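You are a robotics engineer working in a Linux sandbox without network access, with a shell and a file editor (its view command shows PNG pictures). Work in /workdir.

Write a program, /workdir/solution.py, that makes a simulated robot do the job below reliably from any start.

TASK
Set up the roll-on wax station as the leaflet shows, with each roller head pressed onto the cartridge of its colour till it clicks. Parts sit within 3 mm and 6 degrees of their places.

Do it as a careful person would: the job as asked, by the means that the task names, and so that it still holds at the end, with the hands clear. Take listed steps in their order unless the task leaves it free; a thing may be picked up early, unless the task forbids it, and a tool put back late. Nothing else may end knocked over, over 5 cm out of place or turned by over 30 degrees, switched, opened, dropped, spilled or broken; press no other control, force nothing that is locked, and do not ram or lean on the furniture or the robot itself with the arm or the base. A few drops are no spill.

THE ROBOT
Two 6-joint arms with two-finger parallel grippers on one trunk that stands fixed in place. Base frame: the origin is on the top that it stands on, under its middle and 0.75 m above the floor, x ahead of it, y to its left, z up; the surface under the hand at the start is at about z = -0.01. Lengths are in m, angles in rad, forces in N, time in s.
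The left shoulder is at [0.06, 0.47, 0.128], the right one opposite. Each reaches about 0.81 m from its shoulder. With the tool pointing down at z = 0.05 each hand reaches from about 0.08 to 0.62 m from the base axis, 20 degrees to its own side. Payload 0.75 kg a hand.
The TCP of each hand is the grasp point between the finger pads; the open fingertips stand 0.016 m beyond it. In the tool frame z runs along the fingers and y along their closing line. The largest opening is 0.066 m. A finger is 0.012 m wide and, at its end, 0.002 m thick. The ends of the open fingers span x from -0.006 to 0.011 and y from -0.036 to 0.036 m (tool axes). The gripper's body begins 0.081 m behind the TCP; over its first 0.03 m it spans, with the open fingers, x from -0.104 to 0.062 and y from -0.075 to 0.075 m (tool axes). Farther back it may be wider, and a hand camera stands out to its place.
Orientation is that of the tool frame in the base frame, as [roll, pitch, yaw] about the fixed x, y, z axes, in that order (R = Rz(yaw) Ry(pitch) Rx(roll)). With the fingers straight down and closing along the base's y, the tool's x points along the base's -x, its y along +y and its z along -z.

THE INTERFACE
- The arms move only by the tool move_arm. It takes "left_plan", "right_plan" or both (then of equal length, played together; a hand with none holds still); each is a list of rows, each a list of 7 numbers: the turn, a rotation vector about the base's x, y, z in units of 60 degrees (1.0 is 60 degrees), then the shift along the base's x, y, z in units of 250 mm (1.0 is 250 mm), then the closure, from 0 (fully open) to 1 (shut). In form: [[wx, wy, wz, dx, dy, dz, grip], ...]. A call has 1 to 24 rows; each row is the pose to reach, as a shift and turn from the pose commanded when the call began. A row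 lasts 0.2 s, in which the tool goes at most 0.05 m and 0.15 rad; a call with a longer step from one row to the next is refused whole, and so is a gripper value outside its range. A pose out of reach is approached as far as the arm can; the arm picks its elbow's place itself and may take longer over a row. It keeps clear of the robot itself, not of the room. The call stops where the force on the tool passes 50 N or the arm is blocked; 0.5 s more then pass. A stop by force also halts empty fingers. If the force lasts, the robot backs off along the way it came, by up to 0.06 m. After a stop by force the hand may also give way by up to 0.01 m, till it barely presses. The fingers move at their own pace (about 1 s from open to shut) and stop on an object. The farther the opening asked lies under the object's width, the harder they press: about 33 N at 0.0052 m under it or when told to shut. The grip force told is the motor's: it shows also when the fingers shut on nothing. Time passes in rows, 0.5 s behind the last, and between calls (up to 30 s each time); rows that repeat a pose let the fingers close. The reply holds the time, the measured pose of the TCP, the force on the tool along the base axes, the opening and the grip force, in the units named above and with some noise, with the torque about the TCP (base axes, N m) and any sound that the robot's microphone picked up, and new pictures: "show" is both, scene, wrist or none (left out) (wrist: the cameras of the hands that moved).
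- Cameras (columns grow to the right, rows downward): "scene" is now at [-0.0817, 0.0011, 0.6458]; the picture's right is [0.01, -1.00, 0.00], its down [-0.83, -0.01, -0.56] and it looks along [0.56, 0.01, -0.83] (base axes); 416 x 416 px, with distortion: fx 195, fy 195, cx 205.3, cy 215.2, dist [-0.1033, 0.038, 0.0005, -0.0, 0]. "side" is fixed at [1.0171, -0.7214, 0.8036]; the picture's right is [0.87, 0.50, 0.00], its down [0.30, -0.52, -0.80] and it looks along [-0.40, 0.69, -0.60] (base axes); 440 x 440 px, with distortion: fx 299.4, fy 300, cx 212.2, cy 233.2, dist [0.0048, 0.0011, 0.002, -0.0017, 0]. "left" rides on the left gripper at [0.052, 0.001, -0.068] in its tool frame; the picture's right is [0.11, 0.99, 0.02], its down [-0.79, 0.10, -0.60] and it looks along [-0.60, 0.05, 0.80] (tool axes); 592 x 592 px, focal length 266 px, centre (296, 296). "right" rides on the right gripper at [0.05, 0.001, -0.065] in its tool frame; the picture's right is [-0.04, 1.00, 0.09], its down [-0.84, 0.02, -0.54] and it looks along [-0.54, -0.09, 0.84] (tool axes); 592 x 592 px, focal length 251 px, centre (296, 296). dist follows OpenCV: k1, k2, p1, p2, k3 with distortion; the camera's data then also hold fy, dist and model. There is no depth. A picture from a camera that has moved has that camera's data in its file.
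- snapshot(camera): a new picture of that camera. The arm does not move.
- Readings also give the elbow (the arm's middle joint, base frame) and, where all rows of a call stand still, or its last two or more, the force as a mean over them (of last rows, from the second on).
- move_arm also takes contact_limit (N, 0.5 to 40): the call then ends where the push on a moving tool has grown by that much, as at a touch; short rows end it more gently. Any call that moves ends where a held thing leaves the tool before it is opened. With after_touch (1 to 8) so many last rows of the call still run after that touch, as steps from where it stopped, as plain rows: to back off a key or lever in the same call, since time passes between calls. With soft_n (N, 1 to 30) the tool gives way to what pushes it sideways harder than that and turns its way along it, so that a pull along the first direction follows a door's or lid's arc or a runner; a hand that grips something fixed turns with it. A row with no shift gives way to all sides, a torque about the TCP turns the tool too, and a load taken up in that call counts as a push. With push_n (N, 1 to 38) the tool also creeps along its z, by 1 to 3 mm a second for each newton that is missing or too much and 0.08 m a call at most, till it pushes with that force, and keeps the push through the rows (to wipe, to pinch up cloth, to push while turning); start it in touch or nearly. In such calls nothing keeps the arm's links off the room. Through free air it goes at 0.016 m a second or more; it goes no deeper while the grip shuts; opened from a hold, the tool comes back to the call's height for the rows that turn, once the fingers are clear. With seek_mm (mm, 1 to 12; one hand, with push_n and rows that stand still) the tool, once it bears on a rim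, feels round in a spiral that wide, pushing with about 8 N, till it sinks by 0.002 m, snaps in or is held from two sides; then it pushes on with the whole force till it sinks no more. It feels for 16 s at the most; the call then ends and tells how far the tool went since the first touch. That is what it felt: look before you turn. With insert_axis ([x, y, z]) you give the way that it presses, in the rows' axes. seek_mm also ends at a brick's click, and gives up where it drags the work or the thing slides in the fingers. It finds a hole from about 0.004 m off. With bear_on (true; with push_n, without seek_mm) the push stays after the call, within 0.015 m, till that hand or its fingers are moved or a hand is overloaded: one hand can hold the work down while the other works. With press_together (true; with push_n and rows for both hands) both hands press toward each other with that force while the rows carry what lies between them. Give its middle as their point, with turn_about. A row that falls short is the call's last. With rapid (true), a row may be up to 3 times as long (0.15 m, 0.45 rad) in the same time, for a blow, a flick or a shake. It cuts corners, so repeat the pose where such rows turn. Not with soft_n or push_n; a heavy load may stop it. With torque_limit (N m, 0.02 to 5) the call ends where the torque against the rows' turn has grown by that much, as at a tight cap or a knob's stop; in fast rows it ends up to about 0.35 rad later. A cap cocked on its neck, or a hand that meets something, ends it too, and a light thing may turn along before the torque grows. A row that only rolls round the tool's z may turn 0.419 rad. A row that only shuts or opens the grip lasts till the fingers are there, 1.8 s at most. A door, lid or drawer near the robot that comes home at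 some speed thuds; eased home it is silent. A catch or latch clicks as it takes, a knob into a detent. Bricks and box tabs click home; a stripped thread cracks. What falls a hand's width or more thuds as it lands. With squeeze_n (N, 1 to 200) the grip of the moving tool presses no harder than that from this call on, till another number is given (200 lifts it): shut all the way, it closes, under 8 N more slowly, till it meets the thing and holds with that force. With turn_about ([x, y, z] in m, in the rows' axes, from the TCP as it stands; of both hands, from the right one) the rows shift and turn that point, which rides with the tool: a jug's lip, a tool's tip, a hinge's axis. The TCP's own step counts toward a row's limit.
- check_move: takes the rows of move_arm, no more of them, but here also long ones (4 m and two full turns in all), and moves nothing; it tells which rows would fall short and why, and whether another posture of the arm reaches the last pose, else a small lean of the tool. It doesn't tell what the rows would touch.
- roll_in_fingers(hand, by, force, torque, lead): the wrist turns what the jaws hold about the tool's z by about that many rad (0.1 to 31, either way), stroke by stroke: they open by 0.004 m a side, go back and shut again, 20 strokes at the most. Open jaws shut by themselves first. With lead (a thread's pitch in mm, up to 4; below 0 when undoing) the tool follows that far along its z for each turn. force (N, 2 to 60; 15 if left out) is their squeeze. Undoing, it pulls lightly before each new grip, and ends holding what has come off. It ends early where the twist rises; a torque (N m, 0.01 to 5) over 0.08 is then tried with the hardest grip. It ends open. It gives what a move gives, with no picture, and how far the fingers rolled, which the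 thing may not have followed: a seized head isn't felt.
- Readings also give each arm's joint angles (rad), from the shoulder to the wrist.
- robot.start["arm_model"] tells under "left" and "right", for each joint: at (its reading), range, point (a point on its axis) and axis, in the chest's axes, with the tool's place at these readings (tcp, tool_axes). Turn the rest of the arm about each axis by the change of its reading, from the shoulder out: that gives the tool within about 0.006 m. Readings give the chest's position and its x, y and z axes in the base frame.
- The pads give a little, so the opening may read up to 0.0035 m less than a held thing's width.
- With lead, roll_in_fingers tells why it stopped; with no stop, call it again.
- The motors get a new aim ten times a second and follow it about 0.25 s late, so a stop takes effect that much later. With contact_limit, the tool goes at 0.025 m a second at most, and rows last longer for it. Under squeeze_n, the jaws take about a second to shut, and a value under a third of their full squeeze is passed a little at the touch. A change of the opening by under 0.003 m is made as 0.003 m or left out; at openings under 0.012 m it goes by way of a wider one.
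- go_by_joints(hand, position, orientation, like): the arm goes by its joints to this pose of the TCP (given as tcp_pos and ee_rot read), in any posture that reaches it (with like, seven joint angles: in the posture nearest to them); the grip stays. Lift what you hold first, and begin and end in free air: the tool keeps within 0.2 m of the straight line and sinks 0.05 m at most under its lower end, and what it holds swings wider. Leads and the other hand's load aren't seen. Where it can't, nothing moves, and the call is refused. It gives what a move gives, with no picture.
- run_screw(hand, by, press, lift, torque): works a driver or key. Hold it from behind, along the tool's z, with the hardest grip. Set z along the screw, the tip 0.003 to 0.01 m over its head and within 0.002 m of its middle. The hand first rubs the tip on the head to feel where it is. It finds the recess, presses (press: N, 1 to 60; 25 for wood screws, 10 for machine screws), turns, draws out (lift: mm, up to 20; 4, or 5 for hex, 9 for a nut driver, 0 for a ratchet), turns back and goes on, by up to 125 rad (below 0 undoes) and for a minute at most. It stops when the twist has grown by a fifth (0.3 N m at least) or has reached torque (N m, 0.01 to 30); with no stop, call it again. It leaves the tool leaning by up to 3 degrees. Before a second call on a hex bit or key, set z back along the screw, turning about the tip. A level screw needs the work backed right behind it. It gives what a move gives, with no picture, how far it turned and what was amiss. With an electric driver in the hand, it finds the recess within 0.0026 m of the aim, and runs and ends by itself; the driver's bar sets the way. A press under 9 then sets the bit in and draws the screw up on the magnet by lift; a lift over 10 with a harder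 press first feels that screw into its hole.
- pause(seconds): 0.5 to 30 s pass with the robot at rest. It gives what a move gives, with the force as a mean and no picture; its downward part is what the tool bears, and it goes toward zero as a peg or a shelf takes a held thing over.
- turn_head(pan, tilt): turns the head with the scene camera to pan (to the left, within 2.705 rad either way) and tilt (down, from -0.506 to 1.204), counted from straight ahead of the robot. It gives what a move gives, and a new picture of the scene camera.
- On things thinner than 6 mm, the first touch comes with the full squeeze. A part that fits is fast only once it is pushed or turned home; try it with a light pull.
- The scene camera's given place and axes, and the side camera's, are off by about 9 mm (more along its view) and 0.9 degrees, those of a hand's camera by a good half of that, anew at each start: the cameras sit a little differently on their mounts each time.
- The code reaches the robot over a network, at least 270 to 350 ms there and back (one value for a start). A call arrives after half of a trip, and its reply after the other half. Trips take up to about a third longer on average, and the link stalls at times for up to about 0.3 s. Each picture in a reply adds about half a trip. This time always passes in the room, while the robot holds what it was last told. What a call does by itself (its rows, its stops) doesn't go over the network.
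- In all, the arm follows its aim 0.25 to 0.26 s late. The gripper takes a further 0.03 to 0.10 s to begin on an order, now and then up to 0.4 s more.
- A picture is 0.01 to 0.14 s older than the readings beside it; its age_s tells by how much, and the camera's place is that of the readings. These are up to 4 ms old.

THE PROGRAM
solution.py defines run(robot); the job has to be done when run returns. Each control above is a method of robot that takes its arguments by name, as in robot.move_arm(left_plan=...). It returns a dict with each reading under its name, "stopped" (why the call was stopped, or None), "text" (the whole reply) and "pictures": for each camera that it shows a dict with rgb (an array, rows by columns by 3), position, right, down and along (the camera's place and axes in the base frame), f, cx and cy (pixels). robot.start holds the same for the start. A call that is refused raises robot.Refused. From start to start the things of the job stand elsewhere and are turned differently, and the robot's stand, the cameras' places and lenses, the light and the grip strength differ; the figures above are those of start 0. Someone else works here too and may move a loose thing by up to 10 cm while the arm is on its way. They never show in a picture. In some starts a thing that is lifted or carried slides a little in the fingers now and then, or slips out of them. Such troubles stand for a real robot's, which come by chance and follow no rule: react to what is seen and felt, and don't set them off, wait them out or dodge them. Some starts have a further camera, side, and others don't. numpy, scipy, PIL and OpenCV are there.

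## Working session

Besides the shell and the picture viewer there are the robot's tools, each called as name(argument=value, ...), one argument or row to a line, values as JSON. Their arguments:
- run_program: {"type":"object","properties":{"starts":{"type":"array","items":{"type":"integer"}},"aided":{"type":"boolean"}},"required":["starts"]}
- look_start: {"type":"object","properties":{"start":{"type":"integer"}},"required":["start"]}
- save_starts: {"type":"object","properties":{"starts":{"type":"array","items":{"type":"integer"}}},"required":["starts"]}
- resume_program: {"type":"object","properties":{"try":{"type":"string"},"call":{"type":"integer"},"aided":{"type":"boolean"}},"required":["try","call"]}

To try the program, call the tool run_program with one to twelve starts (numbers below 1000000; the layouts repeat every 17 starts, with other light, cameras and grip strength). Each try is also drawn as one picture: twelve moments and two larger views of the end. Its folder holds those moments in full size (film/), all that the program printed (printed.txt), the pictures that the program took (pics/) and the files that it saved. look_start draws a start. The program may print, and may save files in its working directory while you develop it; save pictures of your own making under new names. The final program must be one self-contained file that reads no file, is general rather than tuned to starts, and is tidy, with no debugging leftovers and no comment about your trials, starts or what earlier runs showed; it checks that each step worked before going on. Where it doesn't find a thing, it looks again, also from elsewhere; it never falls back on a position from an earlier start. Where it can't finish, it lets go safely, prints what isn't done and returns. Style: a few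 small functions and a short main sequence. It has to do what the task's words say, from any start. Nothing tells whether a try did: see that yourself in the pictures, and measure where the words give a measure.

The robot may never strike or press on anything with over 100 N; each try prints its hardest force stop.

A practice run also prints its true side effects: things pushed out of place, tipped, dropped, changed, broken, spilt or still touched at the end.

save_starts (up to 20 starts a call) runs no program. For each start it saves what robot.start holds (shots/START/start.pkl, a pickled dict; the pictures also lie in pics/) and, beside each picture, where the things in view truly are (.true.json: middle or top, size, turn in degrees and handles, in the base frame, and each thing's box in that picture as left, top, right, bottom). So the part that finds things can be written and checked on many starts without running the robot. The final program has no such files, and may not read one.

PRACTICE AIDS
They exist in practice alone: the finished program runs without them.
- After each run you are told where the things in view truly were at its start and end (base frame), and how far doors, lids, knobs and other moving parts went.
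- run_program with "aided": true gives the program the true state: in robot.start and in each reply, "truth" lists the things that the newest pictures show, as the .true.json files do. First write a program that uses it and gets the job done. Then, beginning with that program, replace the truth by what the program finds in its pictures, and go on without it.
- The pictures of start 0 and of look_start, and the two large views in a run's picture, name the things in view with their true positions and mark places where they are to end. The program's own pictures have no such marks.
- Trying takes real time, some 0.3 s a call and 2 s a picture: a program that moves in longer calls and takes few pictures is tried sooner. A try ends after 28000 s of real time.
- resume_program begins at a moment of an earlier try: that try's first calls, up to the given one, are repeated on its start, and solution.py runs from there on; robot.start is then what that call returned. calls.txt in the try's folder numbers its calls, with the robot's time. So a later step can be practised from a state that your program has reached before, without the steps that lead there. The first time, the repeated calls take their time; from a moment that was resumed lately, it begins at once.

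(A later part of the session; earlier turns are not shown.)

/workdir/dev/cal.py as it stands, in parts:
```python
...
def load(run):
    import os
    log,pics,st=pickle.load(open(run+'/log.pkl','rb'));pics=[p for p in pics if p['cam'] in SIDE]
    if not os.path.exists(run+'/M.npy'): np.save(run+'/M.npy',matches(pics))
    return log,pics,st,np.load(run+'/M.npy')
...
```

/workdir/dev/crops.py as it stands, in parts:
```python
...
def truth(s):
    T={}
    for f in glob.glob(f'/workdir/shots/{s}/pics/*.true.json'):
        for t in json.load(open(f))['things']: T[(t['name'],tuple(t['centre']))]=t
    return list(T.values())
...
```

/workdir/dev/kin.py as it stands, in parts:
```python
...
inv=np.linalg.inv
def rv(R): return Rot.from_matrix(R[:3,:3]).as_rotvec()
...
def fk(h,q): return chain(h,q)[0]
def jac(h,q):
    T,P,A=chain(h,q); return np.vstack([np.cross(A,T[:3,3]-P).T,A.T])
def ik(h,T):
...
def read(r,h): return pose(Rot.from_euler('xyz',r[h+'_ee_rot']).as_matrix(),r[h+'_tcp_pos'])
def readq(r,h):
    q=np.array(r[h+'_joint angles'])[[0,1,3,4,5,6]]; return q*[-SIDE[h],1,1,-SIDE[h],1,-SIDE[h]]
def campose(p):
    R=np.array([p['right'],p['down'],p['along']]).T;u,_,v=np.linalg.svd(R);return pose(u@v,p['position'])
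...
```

```bash
cd /workdir && cat dev/crops.py dev/dims.py; cat solution.py; cat mont.py
```

```text
import sys; sys.path.insert(0,'/workdir/dev')
from cal import *
def getpics(run,calrun):
    log,pics,st=pickle.load(open(run+'/log.pkl','rb'));pics=[p for p in pics if p['cam'] in SIDE];x=np.load(calrun+'/x.npy')
    for p,C in zip(pics,cams(pics,x)): p['C']=C
    return pics,x
def proj(p,X):
    Y=(np.asarray(X)-p['C'][:3,3])@p['C'][:3,:3];return Y[...,:2]/Y[...,2:]*p['f']+295.5
def virt(p,c,half,n=380):
    o=p['C'][:3,3];z=c-o;d=np.linalg.norm(z);z/=d;x=np.cross(z,[0,0,1.]);x/=np.linalg.norm(x);R=np.c_[x,np.cross(z,x),z];f=n/2/half*d
    K=lambda f,c:np.array([[f,0,c],[0,f,c],[0,0,1]])
    H=K(f,n/2)@R.T@p['C'][:3,:3]@inv(K(p['f'],295.5))
    return cv2.warpPerspective(p['rgb'][...,::-1],H,(n,n),flags=cv2.INTER_CUBIC),H
def sheet(ims,cols,out='v/a.png'):
    while len(ims)%cols: ims.append(ims[0]*0)
    cv2.imwrite(out,np.vstack([np.hstack(ims[i:i+cols]) for i in range(0,len(ims),cols)]))
if __name__=='__main__':
    ims=[]
    for s in (0,11):
        pics,x=getpics(f'runs/005_start{s}',f'runs/004_start{s}')
        for i,p in enumerate(pics):
            im=virt(p,np.array(p['of']['centre']),np.linalg.norm(p['of']['size'])*0.55,270)[0];cv2.putText(im,f'{s}:{i}',(3,14),0,0.5,(0,255,255),1);ims.append(im)
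    sheet(ims,7)
def rect(p,O,U,V,ur,vr,ppm,grid=10,gamma=1):
    # plane picture: point = O + u U + v V (mm), v upward
    u=np.arange(ur[0],ur[1],1/ppm);v=np.arange(vr[1],vr[0],-1/ppm)
    X=O+(u[None,:,None]*U+v[:,None,None]*V)/1000;m=proj(p,X).astype(np.float32)
    im=cv2.remap(p['rgb'][...,::-1],m[...,0],m[...,1],cv2.INTER_CUBIC);im=(255*(im/255)**gamma).astype(np.uint8);ov=im.copy()
    for a in range(-1000,1000,grid):
        x=int(round((a-ur[0])*ppm));y=int(round((vr[1]-a)*ppm));c=(0,0,255) if a%(5*grid)==0 else (0,255,0)
        cv2.line(ov,(x,0),(x,9999),c,1);cv2.line(ov,(0,y),(9999,y),c,1)
    im=cv2.addWeighted(im,0.75,ov,0.25,0)
    for a in range(-1000,1000,grid*5):
        cv2.putText(im,str(a),(int((a-ur[0])*ppm),12),0,0.4,(0,255,255));cv2.putText(im,str(a),(0,int((vr[1]-a)*ppm)),0,0.4,(0,255,255))
    return im
import json,glob
def truth(s):
    T={}
    for f in glob.glob(f'/workdir/shots/{s}/pics/*.true.json'):
        for t in json.load(open(f))['things']: T[(t['name'],tuple(t['centre']))]=t
    return list(T.values())
def bestviews(pics,c,n,dirn=None):
    V=[]
    for p in pics:
        Y=(c-p['C'][:3,3])@p['C'][:3,:3]
        if Y[2]<0.03: continue
        u=proj(p,c)
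        if u.min()<40 or u.max()>550: continue
        a,b=u.astype(int)
        if (p['rgb'][b-25:b+25,a-25:a+25].max(2)<60).mean()>0.1: continue
        d=p['C'][:3,3]-c;V.append((np.linalg.norm(d)/(1 if dirn is None else abs(d@dirn)/np.linalg.norm(d)+1e-3),p))
    return [p for _,p in sorted(V,key=lambda v:v[0])[:n]]
import sys; sys.path.insert(0,'/workdir/dev')
import crops, pickle, time
for f in ('a_geometry','b_shapes'): exec(open(f'/workdir/src/{f}.py').read())
np.set_printoptions(precision=2,suppress=True,linewidth=180)
def finger(w,s):
    c=block((58,24),-76,17,(13,4),(2,0));c[:,1]=s*(c[:,1]+w/2+np.where(SIGNS[:,2]>0,0.001,0.02));return c
class View:
    def __init__(s,p,x):
        h=p['cam'];s.rgb=p['rgb'];s.pose=p['C'];s.f=p['f'];s.eye=s.pose[:3,3];s.p=p
        T=crops.truetool(h,p['q'],x.reshape(2,-1)[int(h=='right')])
        g=(np.arange(148)*4+2-296)/s.f;rays=np.dstack([*np.meshgrid(g,g),np.ones((148,148))]).reshape(-1,3)
        m=hidden(apply(s.pose,rays*0.3),s.eye[None],[faces(apply(T,finger(p['r'][h+'_grip_width'],k))) for k in (-1,1)]).reshape(148,148).astype(np.uint8)
        m=cv2.dilate(m,np.ones((25,25)))&(cv2.resize(s.rgb,(148,148)).max(2)<80)|m
        s.free=1-cv2.dilate(m,np.ones((3,3)));s.free[[0,-1]]=0;s.free[:,[0,-1]]=0
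    def pixels(s,P):
        c=(P-s.eye)@s.pose[:3,:3];return (c[...,:2]/np.maximum(c[...,2:],1e-4)*s.f+295.5).astype(np.float32)
    def shows(s,P):
        u=np.clip(s.pixels(P)/4,0,147).astype(int);return s.free[u[...,1],u[...,0]]>0
def outline(shape,T,eyes):
    ray=shape.points-apply(inv(T),eyes)[:,None];d=unit(ray)
    a,b=-dot(d,shape.face_a),-dot(d,shape.face_b);mid=unit(shape.face_a+shape.face_b)
    n=np.cross(shape.along,d);seen=(np.maximum(a,b)>0.12)&(norm(n,axis=-1)>0.25);n=unit(n);n*=np.where(dot(n,mid)<0,-1,1)[...,None]
    rim=a*b<0
    return shape.points+shape.radius*np.where(rim[...,None],n,mid),n,seen,rim,norm(ray,axis=-1)
def measure(shape,T,views,reach,occ):
    eyes=np.array([v.eye for v in views]);P,n,seen,rim,dist=outline(shape,T,eyes)
    seen&=np.array([v.shows(p) for v,p in zip(views,apply(T,P))])&(rim|(shape.radius[:,0]<1.3*MM))
    vi,pi=np.nonzero(seen);k=~hidden(apply(T,P[seen]),eyes[vi],[s@inv(T) for s in shape.solids]+occ);vi,pi=vi[k],pi[k]
    W=apply(T,P[vi,pi]);N=n[vi,pi]@T[:3,:3].T;D=shape.along[pi]@T[:3,:3].T;px=dist[vi,pi]/280;step=np.maximum(reach/8,px/2)
    t=np.arange(-9,10);G=W[:,None,None]+(N*step[:,None])[:,None,None]*t[:,None]+(D*px[:,None])[:,None,None]*np.arange(-2,3)[:,None,None]
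    I=np.concatenate([cv2.remap(v.rgb,v.pixels(G[vi==i].reshape(-1,95,3)),None,cv2.INTER_LINEAR,borderMode=cv2.BORDER_REPLICATE) for i,v in enumerate(views) if (vi==i).any()]).reshape(-1,5,19,3).astype(np.float32)
    d=I[:,:,2:]-I[:,:,:-2];g=norm(d.mean(1),axis=-1)
    pk=(g[:,1:-1]>=g[:,2:])&(g[:,1:-1]>=g[:,:-2]);j=(pk*g[:,1:-1]**0.6*np.exp(-(t[2:-2]/4.)**2/2)).argmax(1)+1;r=np.arange(len(j))
    lo,c,hi=g[r,j-1],g[r,j],g[r,j+1];off=(j-8+np.clip((hi-lo)/(2*(2*c-lo-hi)+1e-6),-.5,.5))*step
    c=np.maximum(c-norm(d[r,:,j].std(1),axis=-1),0)
    return vi,pi,W+N*off[:,None],N,off,px,c**2/(c**2+6**2)
from scipy.optimize import least_squares
def flat(size,z,at=(0,0)): return block(size,z,z,at=at)
def sides(w,z0,z1,d): return [block((w,0),z0,z1,at=(0,s*d/2)) for s in (-1,1)]
def head(w,d,zs,tw,td,zt,h,ed,ew,rr,rz):
    return [(block((w,d),0,zs),0.4),(block((w,d),zs,zt,(tw,td)),0.0)]+[(block((2.2,td),zt,h,(2.2,ed),(s*(ew/2-1.1),0)),0.5) for s in (-1,1)]+[(block((ew+2,2*rr),rz-rr,rz+rr),rr-0.3)][:ROLL],[]
ROLL=0
MODELS={
 'dock':([263,107.4,38.3,3,83,-15,64.3,37.3,35,74,18.3],lambda w,d,h,r,bx,by,bw,bd,sy,sw,sd:([(block((w,d),0,h),r)],[flat((bw,bd),h,(k*bx,by)) for k in(-1,0,1)]+[flat((sw,sd),h,(0,sy))])),
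 'roll-on':([63.3,36.3,96,3.5,51,24,13,37,80],lambda w,d,h,r,mw,md,ww,z0,z1:([(block((w,d),0,h),r)],[flat((mw,md),h)]+sides(ww,z0,z1,d))),
 'cartridge':([50,23,96,2.5,44,17,105.6,1.6,37,11.5,50],lambda w,d,h,r,nw,nd,H,nr,lw,z0,z1:([(block((w,d),0,h),r),(block((nw,nd),h-4,H),nr)],sides(lw,z0,z1,d))),
 'carton':([73,17.3,96],lambda w,d,h:([(block((w,d),0,h),0)],[])),
 'cover':([56.8,30,53.7,0.8],lambda w,d,h,r:([(block((w,d),0,h),r)],[])),
 'wide':([50,23,14,46,12,23.5,31.6,9,46,5,26],head),'medium':([50,23,14,28,12,23.5,31.6,9,28,5,26],head),'narrow':([50,23,14,15,12,23.5,31.6,9,15,5,26],head)}
DATA={}
def data(s):
    if s not in DATA:
        V=[]
        for r in ('004','005') if s!=8 else ('004',):
            pics,x=crops.getpics(f'runs/{r}_start{s}',f'runs/004_start{s}');V+=[View(p,x) for p in pics]
        tr=crops.truth(s)
        for t in tr: t['centre']=np.array(t['centre'])+np.array({0:[1.5,2,0.1],8:[-5.5,-0.3,-0.9],11:[4.2,-1.5,1.5]}[s])*MM
        DATA[s]=V,tr,[t for t in tr if 'board' in t['name']][0]['size'][0]/0.806
    return DATA[s]
def draw(shape,T,v,half):
    im,H=crops.virt(v.p,T[:3,3],half,310);P,n,seen,rim,_=outline(shape,T,v.eye[None]);k=seen[0]&~hidden(P[0],apply(inv(T),v.eye)[None],shape.solids)
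    for u in cv2.perspectiveTransform(v.pixels(apply(T,P[0][k]))[None],H)[0]: cv2.circle(im,tuple((u*16).astype(int)),16,(255,0,0),-1,cv2.LINE_AA,4)
    return im
if __name__=='__main__':
  ims=[]
  for name in sys.argv[1:]:
    d0,mk=MODELS[name];d=np.array(d0,float);inst=[]
    for s in (0,8,11):
        V,tr,sc=data(s)
        for t in tr:
            if name in t['name'] and t['tilt']==0:
                T=shift(t['centre'])@turn(Z*t['yaw']*DEG);vs=sorted([v for v in V if v.shows(T[:3,3])],key=lambda v:norm(v.eye-T[:3,3]))[:14]
                occ=[faces(apply(shift(o['centre'])@turn(Z*o['yaw']*DEG),SIGNS*o['size']/2)) for o in tr if o is not t and not any(k in o['name'] for k in('cover','board','leaf'))]
                if name=='carton': occ.append(faces(apply(T,block((95,36),-50,-34))))
                inst.append([T,vs,sc,occ,T.copy(),s])
    for i in inst:
        sh=Shape(*mk(*d),i[2])
        for reach in [6,6,6,4,4,4,3,3,2,2]:
            vi,pi,W,N,off,px,w=measure(sh,i[0],i[1],reach*MM,i[3]);J=np.c_[N,np.cross(W-i[0][:3,3],N)];w=w/(np.maximum(0.5*px,reach*MM/3)**2+off**2)
            i[0]=moved(i[0],np.linalg.solve(J.T@(J*w[:,None]),J.T@(w*off)))
    for reach in (3*MM,2*MM,2*MM,1*MM,1*MM,1*MM,MM,MM,MM,MM):
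        rows=[];rhs=[];E=[]
        for k,(T,vs,sc,occ,_,_) in enumerate(inst):
            sh=Shape(*mk(*d),sc);vi,pi,W,N,off,px,w=measure(sh,T,vs,reach,occ);eyes=np.array([v.eye for v in vs]);P0=outline(sh,T,eyes)[0][vi,pi]
            J=np.zeros((len(vi),len(d)+6*len(inst)))
            for j in range(len(d)): J[:,j]=dot((outline(Shape(*mk(*(d+1e-5*np.eye(len(d))[j])),sc),T,eyes)[0][vi,pi]-P0)@T[:3,:3].T,N)/1e-5
            J[:,len(d)+6*k:][:,:6]=np.c_[N,np.cross(W-T[:3,3],N)];sg=np.maximum(0.4*px,reach/4);w=np.sqrt(w/(sg**2+off**2))*(abs(J[:,:len(d)]).max(1)<0.01);rows.append(J*w[:,None]);rhs.append(off*w);E+=list(abs(off/px))
        A=np.vstack(rows);b=np.concatenate(rhs);pr=np.r_[np.ones(len(d)),np.zeros(6*len(inst))]
        x=np.linalg.solve(A.T@A+np.diag(pr),A.T@b+np.r_[d0-d,np.zeros(6*len(inst))]);d+=x[:len(d)]
        for k,i in enumerate(inst): i[0]=moved(i[0],x[len(d)+6*k:][:6])
    print(name,d,'px',np.percentile(E,[50,80]))
    for i in inst[:: 1 if name=='dock' else 2]: print('   ',i[5],difference(i[4],i[0])/([MM]*3+[DEG]*3))
    T,vs,sc=inst[0][:3];sh=Shape(*mk(*d),sc);ims+=[draw(sh,T,v,norm(sh.size)*0.55) for v in (vs[0],vs[1],min(vs[:10],key=lambda v:unit(v.eye-T[:3,3])[2]))]
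  crops.sheet(ims,6)
import sys,os; sys.path.insert(0,'/workdir/dev')
from kin import *
def run(robot):
    b=Bot(robot);h='left';T=pose(DOWN,[0.3,0.3,0.25])
    b.r=robot.go_by_joints(hand=h,position=list(T[:3,3]),orientation=[np.pi,0,np.pi]);b.cmd[h]=T
    q=ik(h,T)
    for step,n,sg in ((2,2,1),(0.02,12,1),(0.1,12,1),(0.3,12,1),(1,8,-1),(0.1,12,-1),(0.1,16,1)):
        for i in range(n):
            q=q+np.radians(step)*sg*np.array([1,1,-1,1,1,1]);b.play(h,[fk(h,q)]*2)
    b.save();print(' '*3000)
import sys,cv2,numpy as np
# usage: mont.py out cols scale [rot] files
out,cols,sc=sys.argv[1],int(sys.argv[2]),float(sys.argv[3]); fs=sys.argv[4:]
rot=fs[0]=='rot'
if rot: fs=fs[1:]
ims=[]
for f in fs:
    im=cv2.imread(f)
    if rot and ('left' in f or 'right' in f): im=im[::-1,::-1]
    S=int(592*sc); im=cv2.resize(im,(S,S),interpolation=cv2.INTER_CUBIC if S>im.shape[0] else cv2.INTER_AREA)
    cv2.putText(im,f.split('/')[-1][:-4],(3,14),0,0.5,(0,255,255),1); ims.append(im)
while len(ims)%cols: ims.append(ims[0]*0)
cv2.imwrite(out,np.vstack([np.hstack(ims[i:i+cols]) for i in range(0,len(ims),cols)]))
```

View /workdir/start0/pics/000_scene.png

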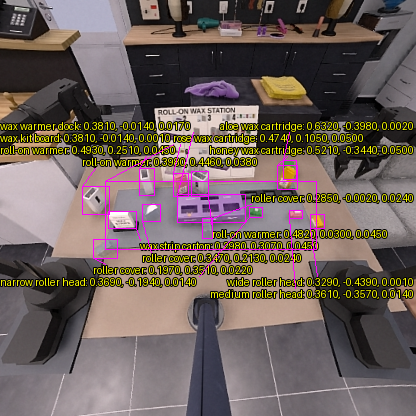

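```bash
cd /workdir && ls runs/004_start0 runs/004_start0/pics | head -30; python3 -c "
import sys; sys.path.insert(0,'dev')
import crops
for t in crops.truth(0): print(t)
"; ls /tmp/all.txt; python3 mont.py v/a.png 3 0.9 rot runs/004_start0/pics/0{05,15,25}_left.png runs/004_start0/pics/0{05,15,25}_right.png 2>&1 | tail -1
```

```text
runs/004_start0:
M.npy
calls.txt
film
film.png
log.pkl
pics
printed.txt
sfm.pkl
solution.py
x.npy

runs/004_start0/pics:
000_left.json
000_left.png
000_right.json
000_right.png
000_scene.json
000_scene.png
000_side.json
000_side.png
004_scene.json
004_scene.png
007_left.json
007_left.png
011_left.json
011_left.png
014_left.json
014_left.png
018_left.json
{'name': 'wax strip carton', 'centre': [0.298, 0.307, 0.045], 'size': [0.072, 0.017, 0.095], 'yaw': 95.0, 'tilt': 0, 'foot_top_z': [-0.002, 0.093], 'box': [249, 69, 354, 101]}
{'name': 'roll-on warmer', 'centre': [0.398, 0.446, 0.038], 'size': [0.062, 0.036, 0.095], 'yaw': 159.0, 'tilt': 0, 'foot_top_z': [-0.01, 0.085], 'box': [376, 174, 466, 263]}
{'name': 'honey wax cartridge', 'centre': [0.521, -0.344, 0.05], 'size': [0.049, 0.023, 0.104], 'yaw': 42.0, 'tilt': 0, 'foot_top_z': [-0.002, 0.102]}
{'name': 'roller cover', 'centre': [0.347, 0.213, 0.024], 'size': [0.056, 0.03, 0.053], 'yaw': 130.0, 'tilt': 0, 'foot_top_z': [-0.002, 0.051], 'box': [161, 106, 235, 176]}
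{'name': 'roll-on warmer', 'centre': [0.493, 0.251, 0.045], 'size': [0.062, 0.036, 0.095], 'yaw': -163.0, 'tilt': 0, 'foot_top_z': [-0.002, 0.093], 'box': [210, 239, 263, 321]}
{'name': 'rose wax cartridge', 'centre': [0.474, 0.105, 0.05], 'size': [0.049, 0.023, 0.104], 'yaw': -60.0, 'tilt': 0, 'foot_top_z': [-0.002, 0.102], 'box': [66, 225, 154, 284]}
{'name': 'roller cover', 'centre': [0.197, 0.351, 0.022], 'size': [0.056, 0.03, 0.053], 'yaw': 127.0, 'tilt': 13, 'foot_top_z': [-0.01, 0.054]}
{'name': 'roll-on warmer', 'centre': [0.482, 0.03, 0.045], 'size': [0.062, 0.036, 0.095], 'yaw': 54.0, 'tilt': 0, 'foot_top_z': [-0.002, 0.093], 'box': [0, 216, 105, 295]}
{'name': 'aloe wax cartridge', 'centre': [0.632, -0.398, 0.002], 'size': [0.049, 0.023, 0.104], 'yaw': 81.0, 'tilt': 90, 'foot_top_z': [-0.01, 0.013]}
{'name': 'roller cover', 'centre': [0.285, -0.002, 0.024], 'size': [0.056, 0.03, 0.053], 'yaw': 7.0, 'tilt': 0, 'foot_top_z': [-0.002, 0.051]}
{'name': 'wide roller head', 'centre': [0.329, -0.439, 0.001], 'size': [0.049, 0.023, 0.031], 'yaw': -172.0, 'tilt': 109, 'foot_top_z': [-0.015, 0.017]}
{'name': 'medium roller head', 'centre': [0.361, -0.357, 0.014], 'size': [0.049, 0.023, 0.031], 'yaw': 95.0, 'tilt': 0, 'foot_top_z': [-0.002, 0.029]}
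{'name': 'narrow roller head', 'centre': [0.369, -0.194, 0.014], 'size': [0.049, 0.023, 0.031], 'yaw': 78.0, 'tilt': 0, 'foot_top_z': [-0.002, 0.029]}
{'name': 'wax warmer dock', 'centre': [0.381, -0.014, 0.017], 'size': [0.259, 0.106, 0.038], 'yaw': -85.0, 'tilt': 0, 'foot_top_z': [-0.002, 0.036], 'box': [0, 88, 132, 209]}
{'name': 'wax kit board', 'centre': [0.381, -0.014, 0.001], 'size': [0.794, 0.284, 0.021], 'yaw': -85.0, 'tilt': 0, 'foot_top_z': [-0.01, 0.011], 'box': [0, 0, 383, 265]}
/tmp/all.txt
TypeError: 'NoneType' object is not subscriptable
```

```bash
cd /workdir && L=($(ls runs/004_start0/pics/*_left.png)); R=($(ls runs/004_start0/pics/*_right.png)); python3 mont.py v/a.png 3 0.9 rot ${L[3]} ${L[13]} ${L[25]} ${R[3]} ${R[13]} ${R[25]}; cat runs/004_start0/solution.py; head -c 1500 runs/004_start0/calls.txt
```

```text
import sys; sys.path.insert(0,'/workdir/dev')
from kin import *
def run(robot):
    b=Bot(robot);rng=np.random.default_rng(1);t0=time.time()
    print('t',time.time())
    park={h:pose(DOWN,[0.3,0.5*SIDE[h],0.28]) for h in SIDE}
    for h in SIDE:
        print(readq(b.r,h),ik(h,read(b.r,h)))
        r=robot.go_by_joints(hand=h,position=list(park[h][:3,3]),orientation=[np.pi,0,np.pi]);b.r=r;b.cmd[h]=park[h]
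    print(r['text'])
    print(robot.check_move(left_plan=[[0,0,0,3,0,0,0]]))
    b.snap('scene')
    for h in SIDE:
        n=0;s=SIDE[h]
        while n<40:
            near=n>=20
            p=[rng.uniform(0.22,0.46),s*(rng.uniform(-0.08,0.2) if not near else rng.uniform(0.1,0.5)),rng.uniform(0.15,0.26)]
            T=pose(rot([*rng.normal(0,0.3,2),0])@Rz(-s*0.6+rng.uniform(-1.6,1.6))@DOWN,p)
            if not ok(h,T,0.1) or T[2,2]>-0.75: continue
            a,c=ik(h,b.cmd[h]),ik(h,T)
            if abs(a-c).max()>1.3 or min(fk(h,a+(c-a)*t)[2,3] for t in np.linspace(0,1,10))<0.145: continue
            b.goj(h,T);b.play(h,[T]);b.snap(h);n+=1
        b.goj(h,park[h])
    b.save();print('t',time.time(),time.time()-t0)
1 1.6 s go_by_joints
2 3.0 s go_by_joints
3 3.4 s check_move
4 3.7 s snapshot
5 6.3 s move_arm
6 7.4 s move_arm
7 7.8 s snapshot
8 9.8 s move_arm
9 10.9 s move_arm
10 11.2 s snapshot
11 13.3 s move_arm
12 14.4 s move_arm
13 14.8 s snapshot
14 17.2 s move_arm
15 18.3 s move_arm
16 18.6 s snapshot
17 21.8 s move_arm
18 22.8 s move_arm
19 23.2 s snapshot
20 26.1 s move_arm
21 27.1 s move_arm
22 27.5 s snapshot
23 29.3 s move_arm
24 30.4 s move_arm
25 30.8 s snapshot
26 33.4 s move_arm
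27 34.5 s move_arm
28 34.8 s snapshot
29 37.7 s move_arm
30 38.8 s move_arm
31 39.2 s snapshot
32 42.1 s move_arm
33 43.2 s move_arm
34 43.6 s snapshot
35 45.2 s move_arm
36 46.3 s move_arm
37 46.7 s snapshot
38 49.5 s move_arm
39 50.5 s move_arm
40 51.0 s snapshot
41 53.4 s move_arm
42 54.5 s move_arm
43 54.9 s snapshot
44 56.5 s move_arm
45 57.5 s move_arm
46 57.9 s snapshot
47 60.3 s move_arm
48 61.4 s move_arm
49 61.8 s snapshot
50 63.5 s move_arm
51 64.6 s move_arm
52 65.0 s snapshot
53 66.6 s move_arm
54 67.7 s move_arm
55 68.1 s snapshot
56 70.8 s move_arm
57 71.8 s move_arm
58 72.2 s snapshot
59 75.0 s move_arm
60 76.1 s move_arm
61 76.5 s snapshot
62 79.0 s move_arm
63 80.1 s move_arm
64 80.5 s snapshot
65 83.2 s move_arm
66 84.2 s move_arm
67 84.6 s snapshot
68 87.1 s move_arm
69 88.3 s move_arm
70 88.7 s snapshot
71 90.9 s move_arm
72 92.0 s move_arm
73 92.6 s snapshot
74 95.6 s move_arm
75 96.7 s move_arm
76 97.0 s snapshot
77 98.8 s move_arm
78 99.9 s move_arm
79 100.3 s snapshot
80 10
```

View /workdir/v/a.png

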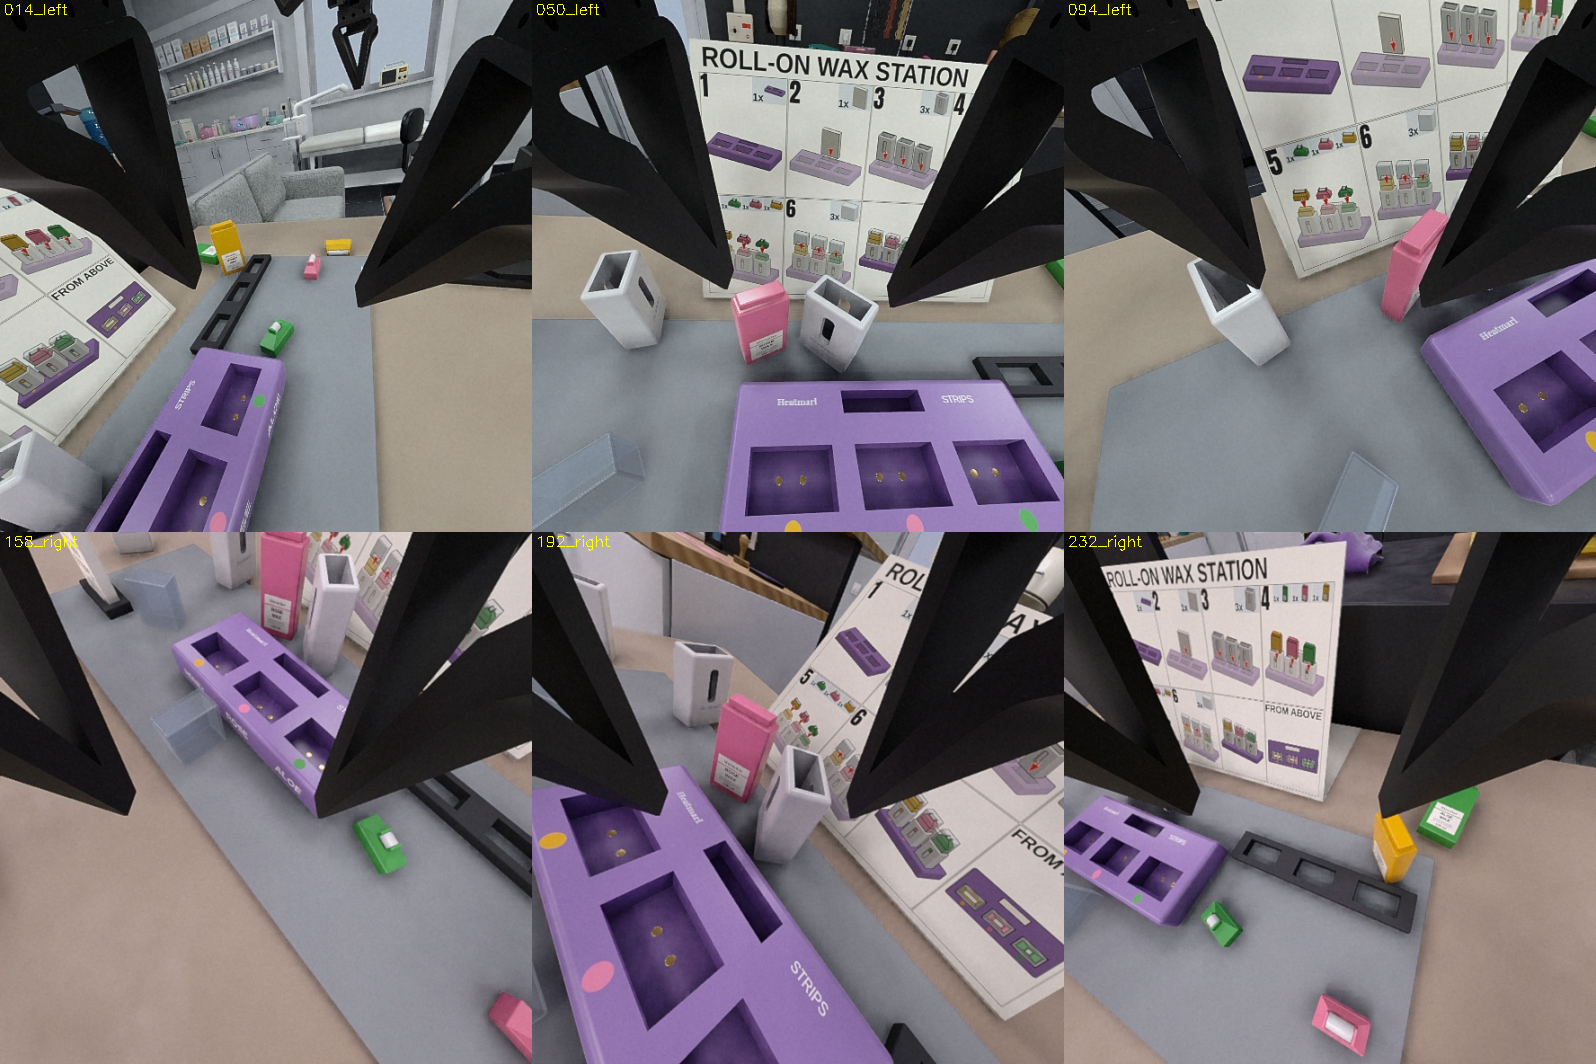

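```bash
cd /workdir && cat > /tmp/a.py <<'E'
import sys; sys.path.insert(0,'/workdir/dev')
from kin import *
np.set_printoptions(precision=3,suppress=True,linewidth=200)
log,pics,st=pickle.load(open('runs/006_start2/log.pkl','rb'))
print(log[3][2].keys()); print(log[3][2]['text'])
for h,part,r in log[12:26]:
    q=readq(r,h);T=read(r,h);print(np.degrees(q),np.degrees(ik(h,T)-q),(T[:3,3]-fk(h,q)[:3,3])*1000)
log,pics,st=pickle.load(open('runs/004_start0/log.pkl','rb'))
M=[];M2=[]
for p in pics:
    if p['cam']=='left':
        m=inv(fk('left',readq(p['r'],'left')))@campose(p);M.append(np.r_[m[:3,3]*1000,np.degrees(rv(m))])
        m=inv(read(p['r'],'left'))@campose(p);M2.append(np.r_[m[:3,3]*1000,np.degrees(rv(m))])
print(np.std(M,0),np.std(M2,0)); print({k:v for k,v in pics[3].items() if k not in('rgb','r')})
A=[];B=[]
for h,part,r in log:
    if len(part)==1:
        q=readq(r,h);A.append(ik(h,part[-1])-q);B.append(jac(h,q).T@np.r_[r[h+'_wrist_force'],r[h+'_moment']])
A=np.array(A);B=np.array(B)
for j in range(6): print(j,np.polyfit(A[:,j],B[:,j],1),np.corrcoef(A[:,j],B[:,j])[0,1])
E
python3 /tmp/a.py
```

```text
dict_keys(['stopped', 'text', 'time', 'left_tcp_pos', 'left_ee_rot', 'left_wrist_force', 'left_moment', 'left_grip_width', 'left_grasp_force', 'left_joint angles', 'left_elbow', 'right_tcp_pos', 'right_ee_rot', 'right_wrist_force', 'right_moment', 'right_grip_width', 'right_grasp_force', 'right_joint angles', 'right_elbow', "left joints allow a turn about the tool's z of", 'chest position', 'chest axes', 'head pan, tilt'])
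time: 6.3
left_tcp_pos: [0.3224, 0.3261, 0.2438]
left_ee_rot: [3.035, -0.042, -3.137]
left_wrist_force: [-0.2, 0.6, -2.1]
left_moment: [-0.02, -0.06, 0.08]
left_grip_width: 0.066
left_grasp_force: 0.0
left_joint angles: [0.548, -0.14, 0.0, 1.681, -0.07, 1.693, 0.545]
left_elbow: [0.075, 0.4611, 0.433]
right_tcp_pos: [0.3336, -0.1103, 0.2238]
right_ee_rot: [-3.121, -0.018, -3.133]
right_wrist_force: [0.2, 0.3, 0.0]
right_moment: [-0.06, 0.05, 0.0]
right_grip_width: 0.066
right_grasp_force: 0.1
right_joint angles: [0.92, 0.351, 0.0, 1.107, 0.002, 1.712, 0.911]
right_elbow: [0.1561, -0.343, 0.3889]
left joints allow a turn about the tool's z of: [3.491, -2.443]
chest position: [-0.0002, -0.0002, 0.1279]
chest axes: [[1.0, 0.0, 0.0], [0.0, 1.0, 0.0], [0.0, 0.0, 1.0]]
head pan, tilt: [-0.11, 0.894]
[-31.226  -7.678  96.028   4.297  97.174 -30.997] [ 0.022 -0.097  0.049  0.032 -0.043 -0.   ] [-0.068  0.303  0.261]
[-31.226  -7.678  96.028   4.297  97.174 -30.997] [ 0.022 -0.097  0.049  0.032 -0.043 -0.   ] [-0.068  0.303  0.261]
[-31.226  -7.678  96.028   4.297  97.174 -30.997] [-0.033 -0.015  0.009  0.12  -0.018 -0.103] [0.132 0.203 0.061]
[-31.112  -7.62   95.799   4.412  97.288 -30.882] [-0.006 -0.004  0.023 -0.079 -0.056 -0.077] [-0.061 -0.315 -0.13 ]
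[-31.112  -7.62   95.799   4.412  97.288 -30.882] [-0.006 -0.004  0.023 -0.079 -0.056 -0.077] [-0.061 -0.315 -0.13 ]
[-30.997  -7.62   95.799   4.698  97.403 -30.711] [-0.014 -0.005  0.033  0.051 -0.079 -0.104] [ 0.193  0.006 -0.147]
[-30.997  -7.62   95.799   4.698  97.403 -30.711] [ 0.001 -0.014  0.043  0.052 -0.081 -0.089] [ 0.193  0.106 -0.147]
[-30.882  -7.277  95.627   4.927  97.976 -30.481] [ 0.024 -0.054 -0.1   -0.078 -0.011 -0.105] [ 0.14  -0.254  0.739]
[-30.825  -7.219  95.397   4.927  97.976 -30.481] [ 0.032  0.034 -0.026 -0.084  0.004 -0.153] [ 0.053 -0.173 -0.074]
[-30.825  -7.105  95.283   4.927  97.976 -30.481] [ 0.089  0.057 -0.021 -0.078 -0.029 -0.098] [ 0.329  0.04  -0.231]
[-30.481  -6.99   95.226   4.927  97.976 -30.481] [-0.075 -0.042 -0.003 -0.018 -0.104 -0.095] [ 0.035 -0.549  0.192]
[-30.424  -6.818  94.996   5.329  98.09  -30.424] [-0.058 -0.085  0.137 -0.005 -0.16  -0.04 ] [-0.204 -0.246 -0.284]
[-30.309  -6.818  94.996   5.329  98.09  -30.195] [-0.019 -0.058  0.033  0.025 -0.107  0.007] [ 0.122 -0.085  0.116]
[-30.195  -6.818  94.996   5.329  97.976 -30.023] [ 0.029 -0.104  0.082  0.03  -0.    -0.116] [-0.295  0.471  0.159]
[0.178 0.21  0.254 0.062 0.056 0.055] [0.138 0.145 0.132 0.052 0.036 0.039]
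{'position': array([ 0.255, -0.012,  0.253]), 'right': array([0.904, 0.393, 0.168]), 'down': array([ 0.079, -0.538,  0.839]), 'along': array([ 0.42 , -0.746, -0.517]), 'f': 266.0, 'cx': 296.0, 'cy': 296.0, 'age_s': 0.104, 'cam': 'left', 'truth': [{'name': 'wax strip carton', 'centre': [0.298, 0.307, 0.045], 'size': [0.072, 0.017, 0.095], 'yaw': 95.0, 'tilt': 0, 'foot_top_z': [-0.002, 0.093]}, {'name': 'roll-on warmer', 'centre': [0.398, 0.446, 0.038], 'size': [0.062, 0.036, 0.095], 'yaw': 159.0, 'tilt': 0, 'foot_top_z': [-0.01, 0.085]}, {'name': 'honey wax cartridge', 'centre': [0.521, -0.344, 0.05], 'size': [0.049, 0.023, 0.104], 'yaw': 42.0, 'tilt': 0, 'foot_top_z': [-0.002, 0.102]}, {'name': 'roller cover', 'centre': [0.347, 0.213, 0.024], 'size': [0.056, 0.03, 0.053], 'yaw': 130.0, 'tilt': 0, 'foot_top_z': [-0.002, 0.051]}, {'name': 'roll-on warmer', 'centre': [0.493, 0.251, 0.045], 'size': [0.062, 0.036, 0.095], 'yaw': -163.0, 'tilt': 0, 'foot_top_z': [-0.002, 0.093]}, {'name': 'rose wax cartridge', 'centre': [0.474, 0.105, 0.05], 'size': [0.049, 0.023, 0.104], 'yaw': -60.0, 'tilt': 0, 'foot_top_z': [-0.002, 0.102]}, {'name': 'roller cover', 'centre': [0.197, 0.351, 0.022], 'size': [0.056, 0.03, 0.053], 'yaw': 127.0, 'tilt': 13, 'foot_top_z': [-0.01, 0.054]}, {'name': 'roll-on warmer', 'centre': [0.482, 0.03, 0.045], 'size': [0.062, 0.036, 0.095], 'yaw': 54.0, 'tilt': 0, 'foot_top_z': [-0.002, 0.093]}, {'name': 'aloe wax cartridge', 'centre': [0.632, -0.398, 0.002], 'size': [0.049, 0.023, 0.104], 'yaw': 81.0, 'tilt': 90, 'foot_top_z': [-0.01, 0.013]}, {'name': 'roller cover', 'centre': [0.285, -0.002, 0.024], 'size': [0.056, 0.03, 0.053], 'yaw': 7.0, 'tilt': 0, 'foot_top_z': [-0.002, 0.051]}, {'name': 'wide roller head', 'centre': [0.329, -0.439, 0.001], 'size': [0.049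, 0.023, 0.031], 'yaw': -172.0, 'tilt': 109, 'foot_top_z': [-0.015, 0.017]}, {'name': 'medium roller head', 'centre': [0.361, -0.357, 0.014], 'size': [0.049, 0.023, 0.031], 'yaw': 95.0, 'tilt': 0, 'foot_top_z': [-0.002, 0.029]}, {'name': 'narrow roller head', 'centre': [0.369, -0.194, 0.014], 'size': [0.049, 0.023, 0.031], 'yaw': 78.0, 'tilt': 0, 'foot_top_z': [-0.002, 0.029]}, {'name': 'wax warmer dock', 'centre': [0.381, -0.014, 0.017], 'size': [0.259, 0.106, 0.038], 'yaw': -85.0, 'tilt': 0, 'foot_top_z': [-0.002, 0.036]}, {'name': 'wax kit board', 'centre': [0.381, -0.014, 0.001], 'size': [0.794, 0.284, 0.021], 'yaw': -85.0, 'tilt': 0, 'foot_top_z': [-0.01, 0.011]}, {'name': 'wax station leaflet', 'centre': [0.656, -0.002, 0.123], 'size': [0.42, 0.193, 0.265], 'yaw': -86.0, 'tilt': 0, 'foot_top_z': [-0.01, 0.256]}], 'n': 6}
0 [-8.364  0.011] -0.14132275167404165
1 [15.665  0.451] 0.35122187274811467
2 [-107.082   -0.811] -0.737790259462508
3 [0.093 0.003] 0.0028636693372544515
4 [-34.138   0.115] -0.16676962015008842
5 [-5.757 -0.002] -0.7975991884250098
```

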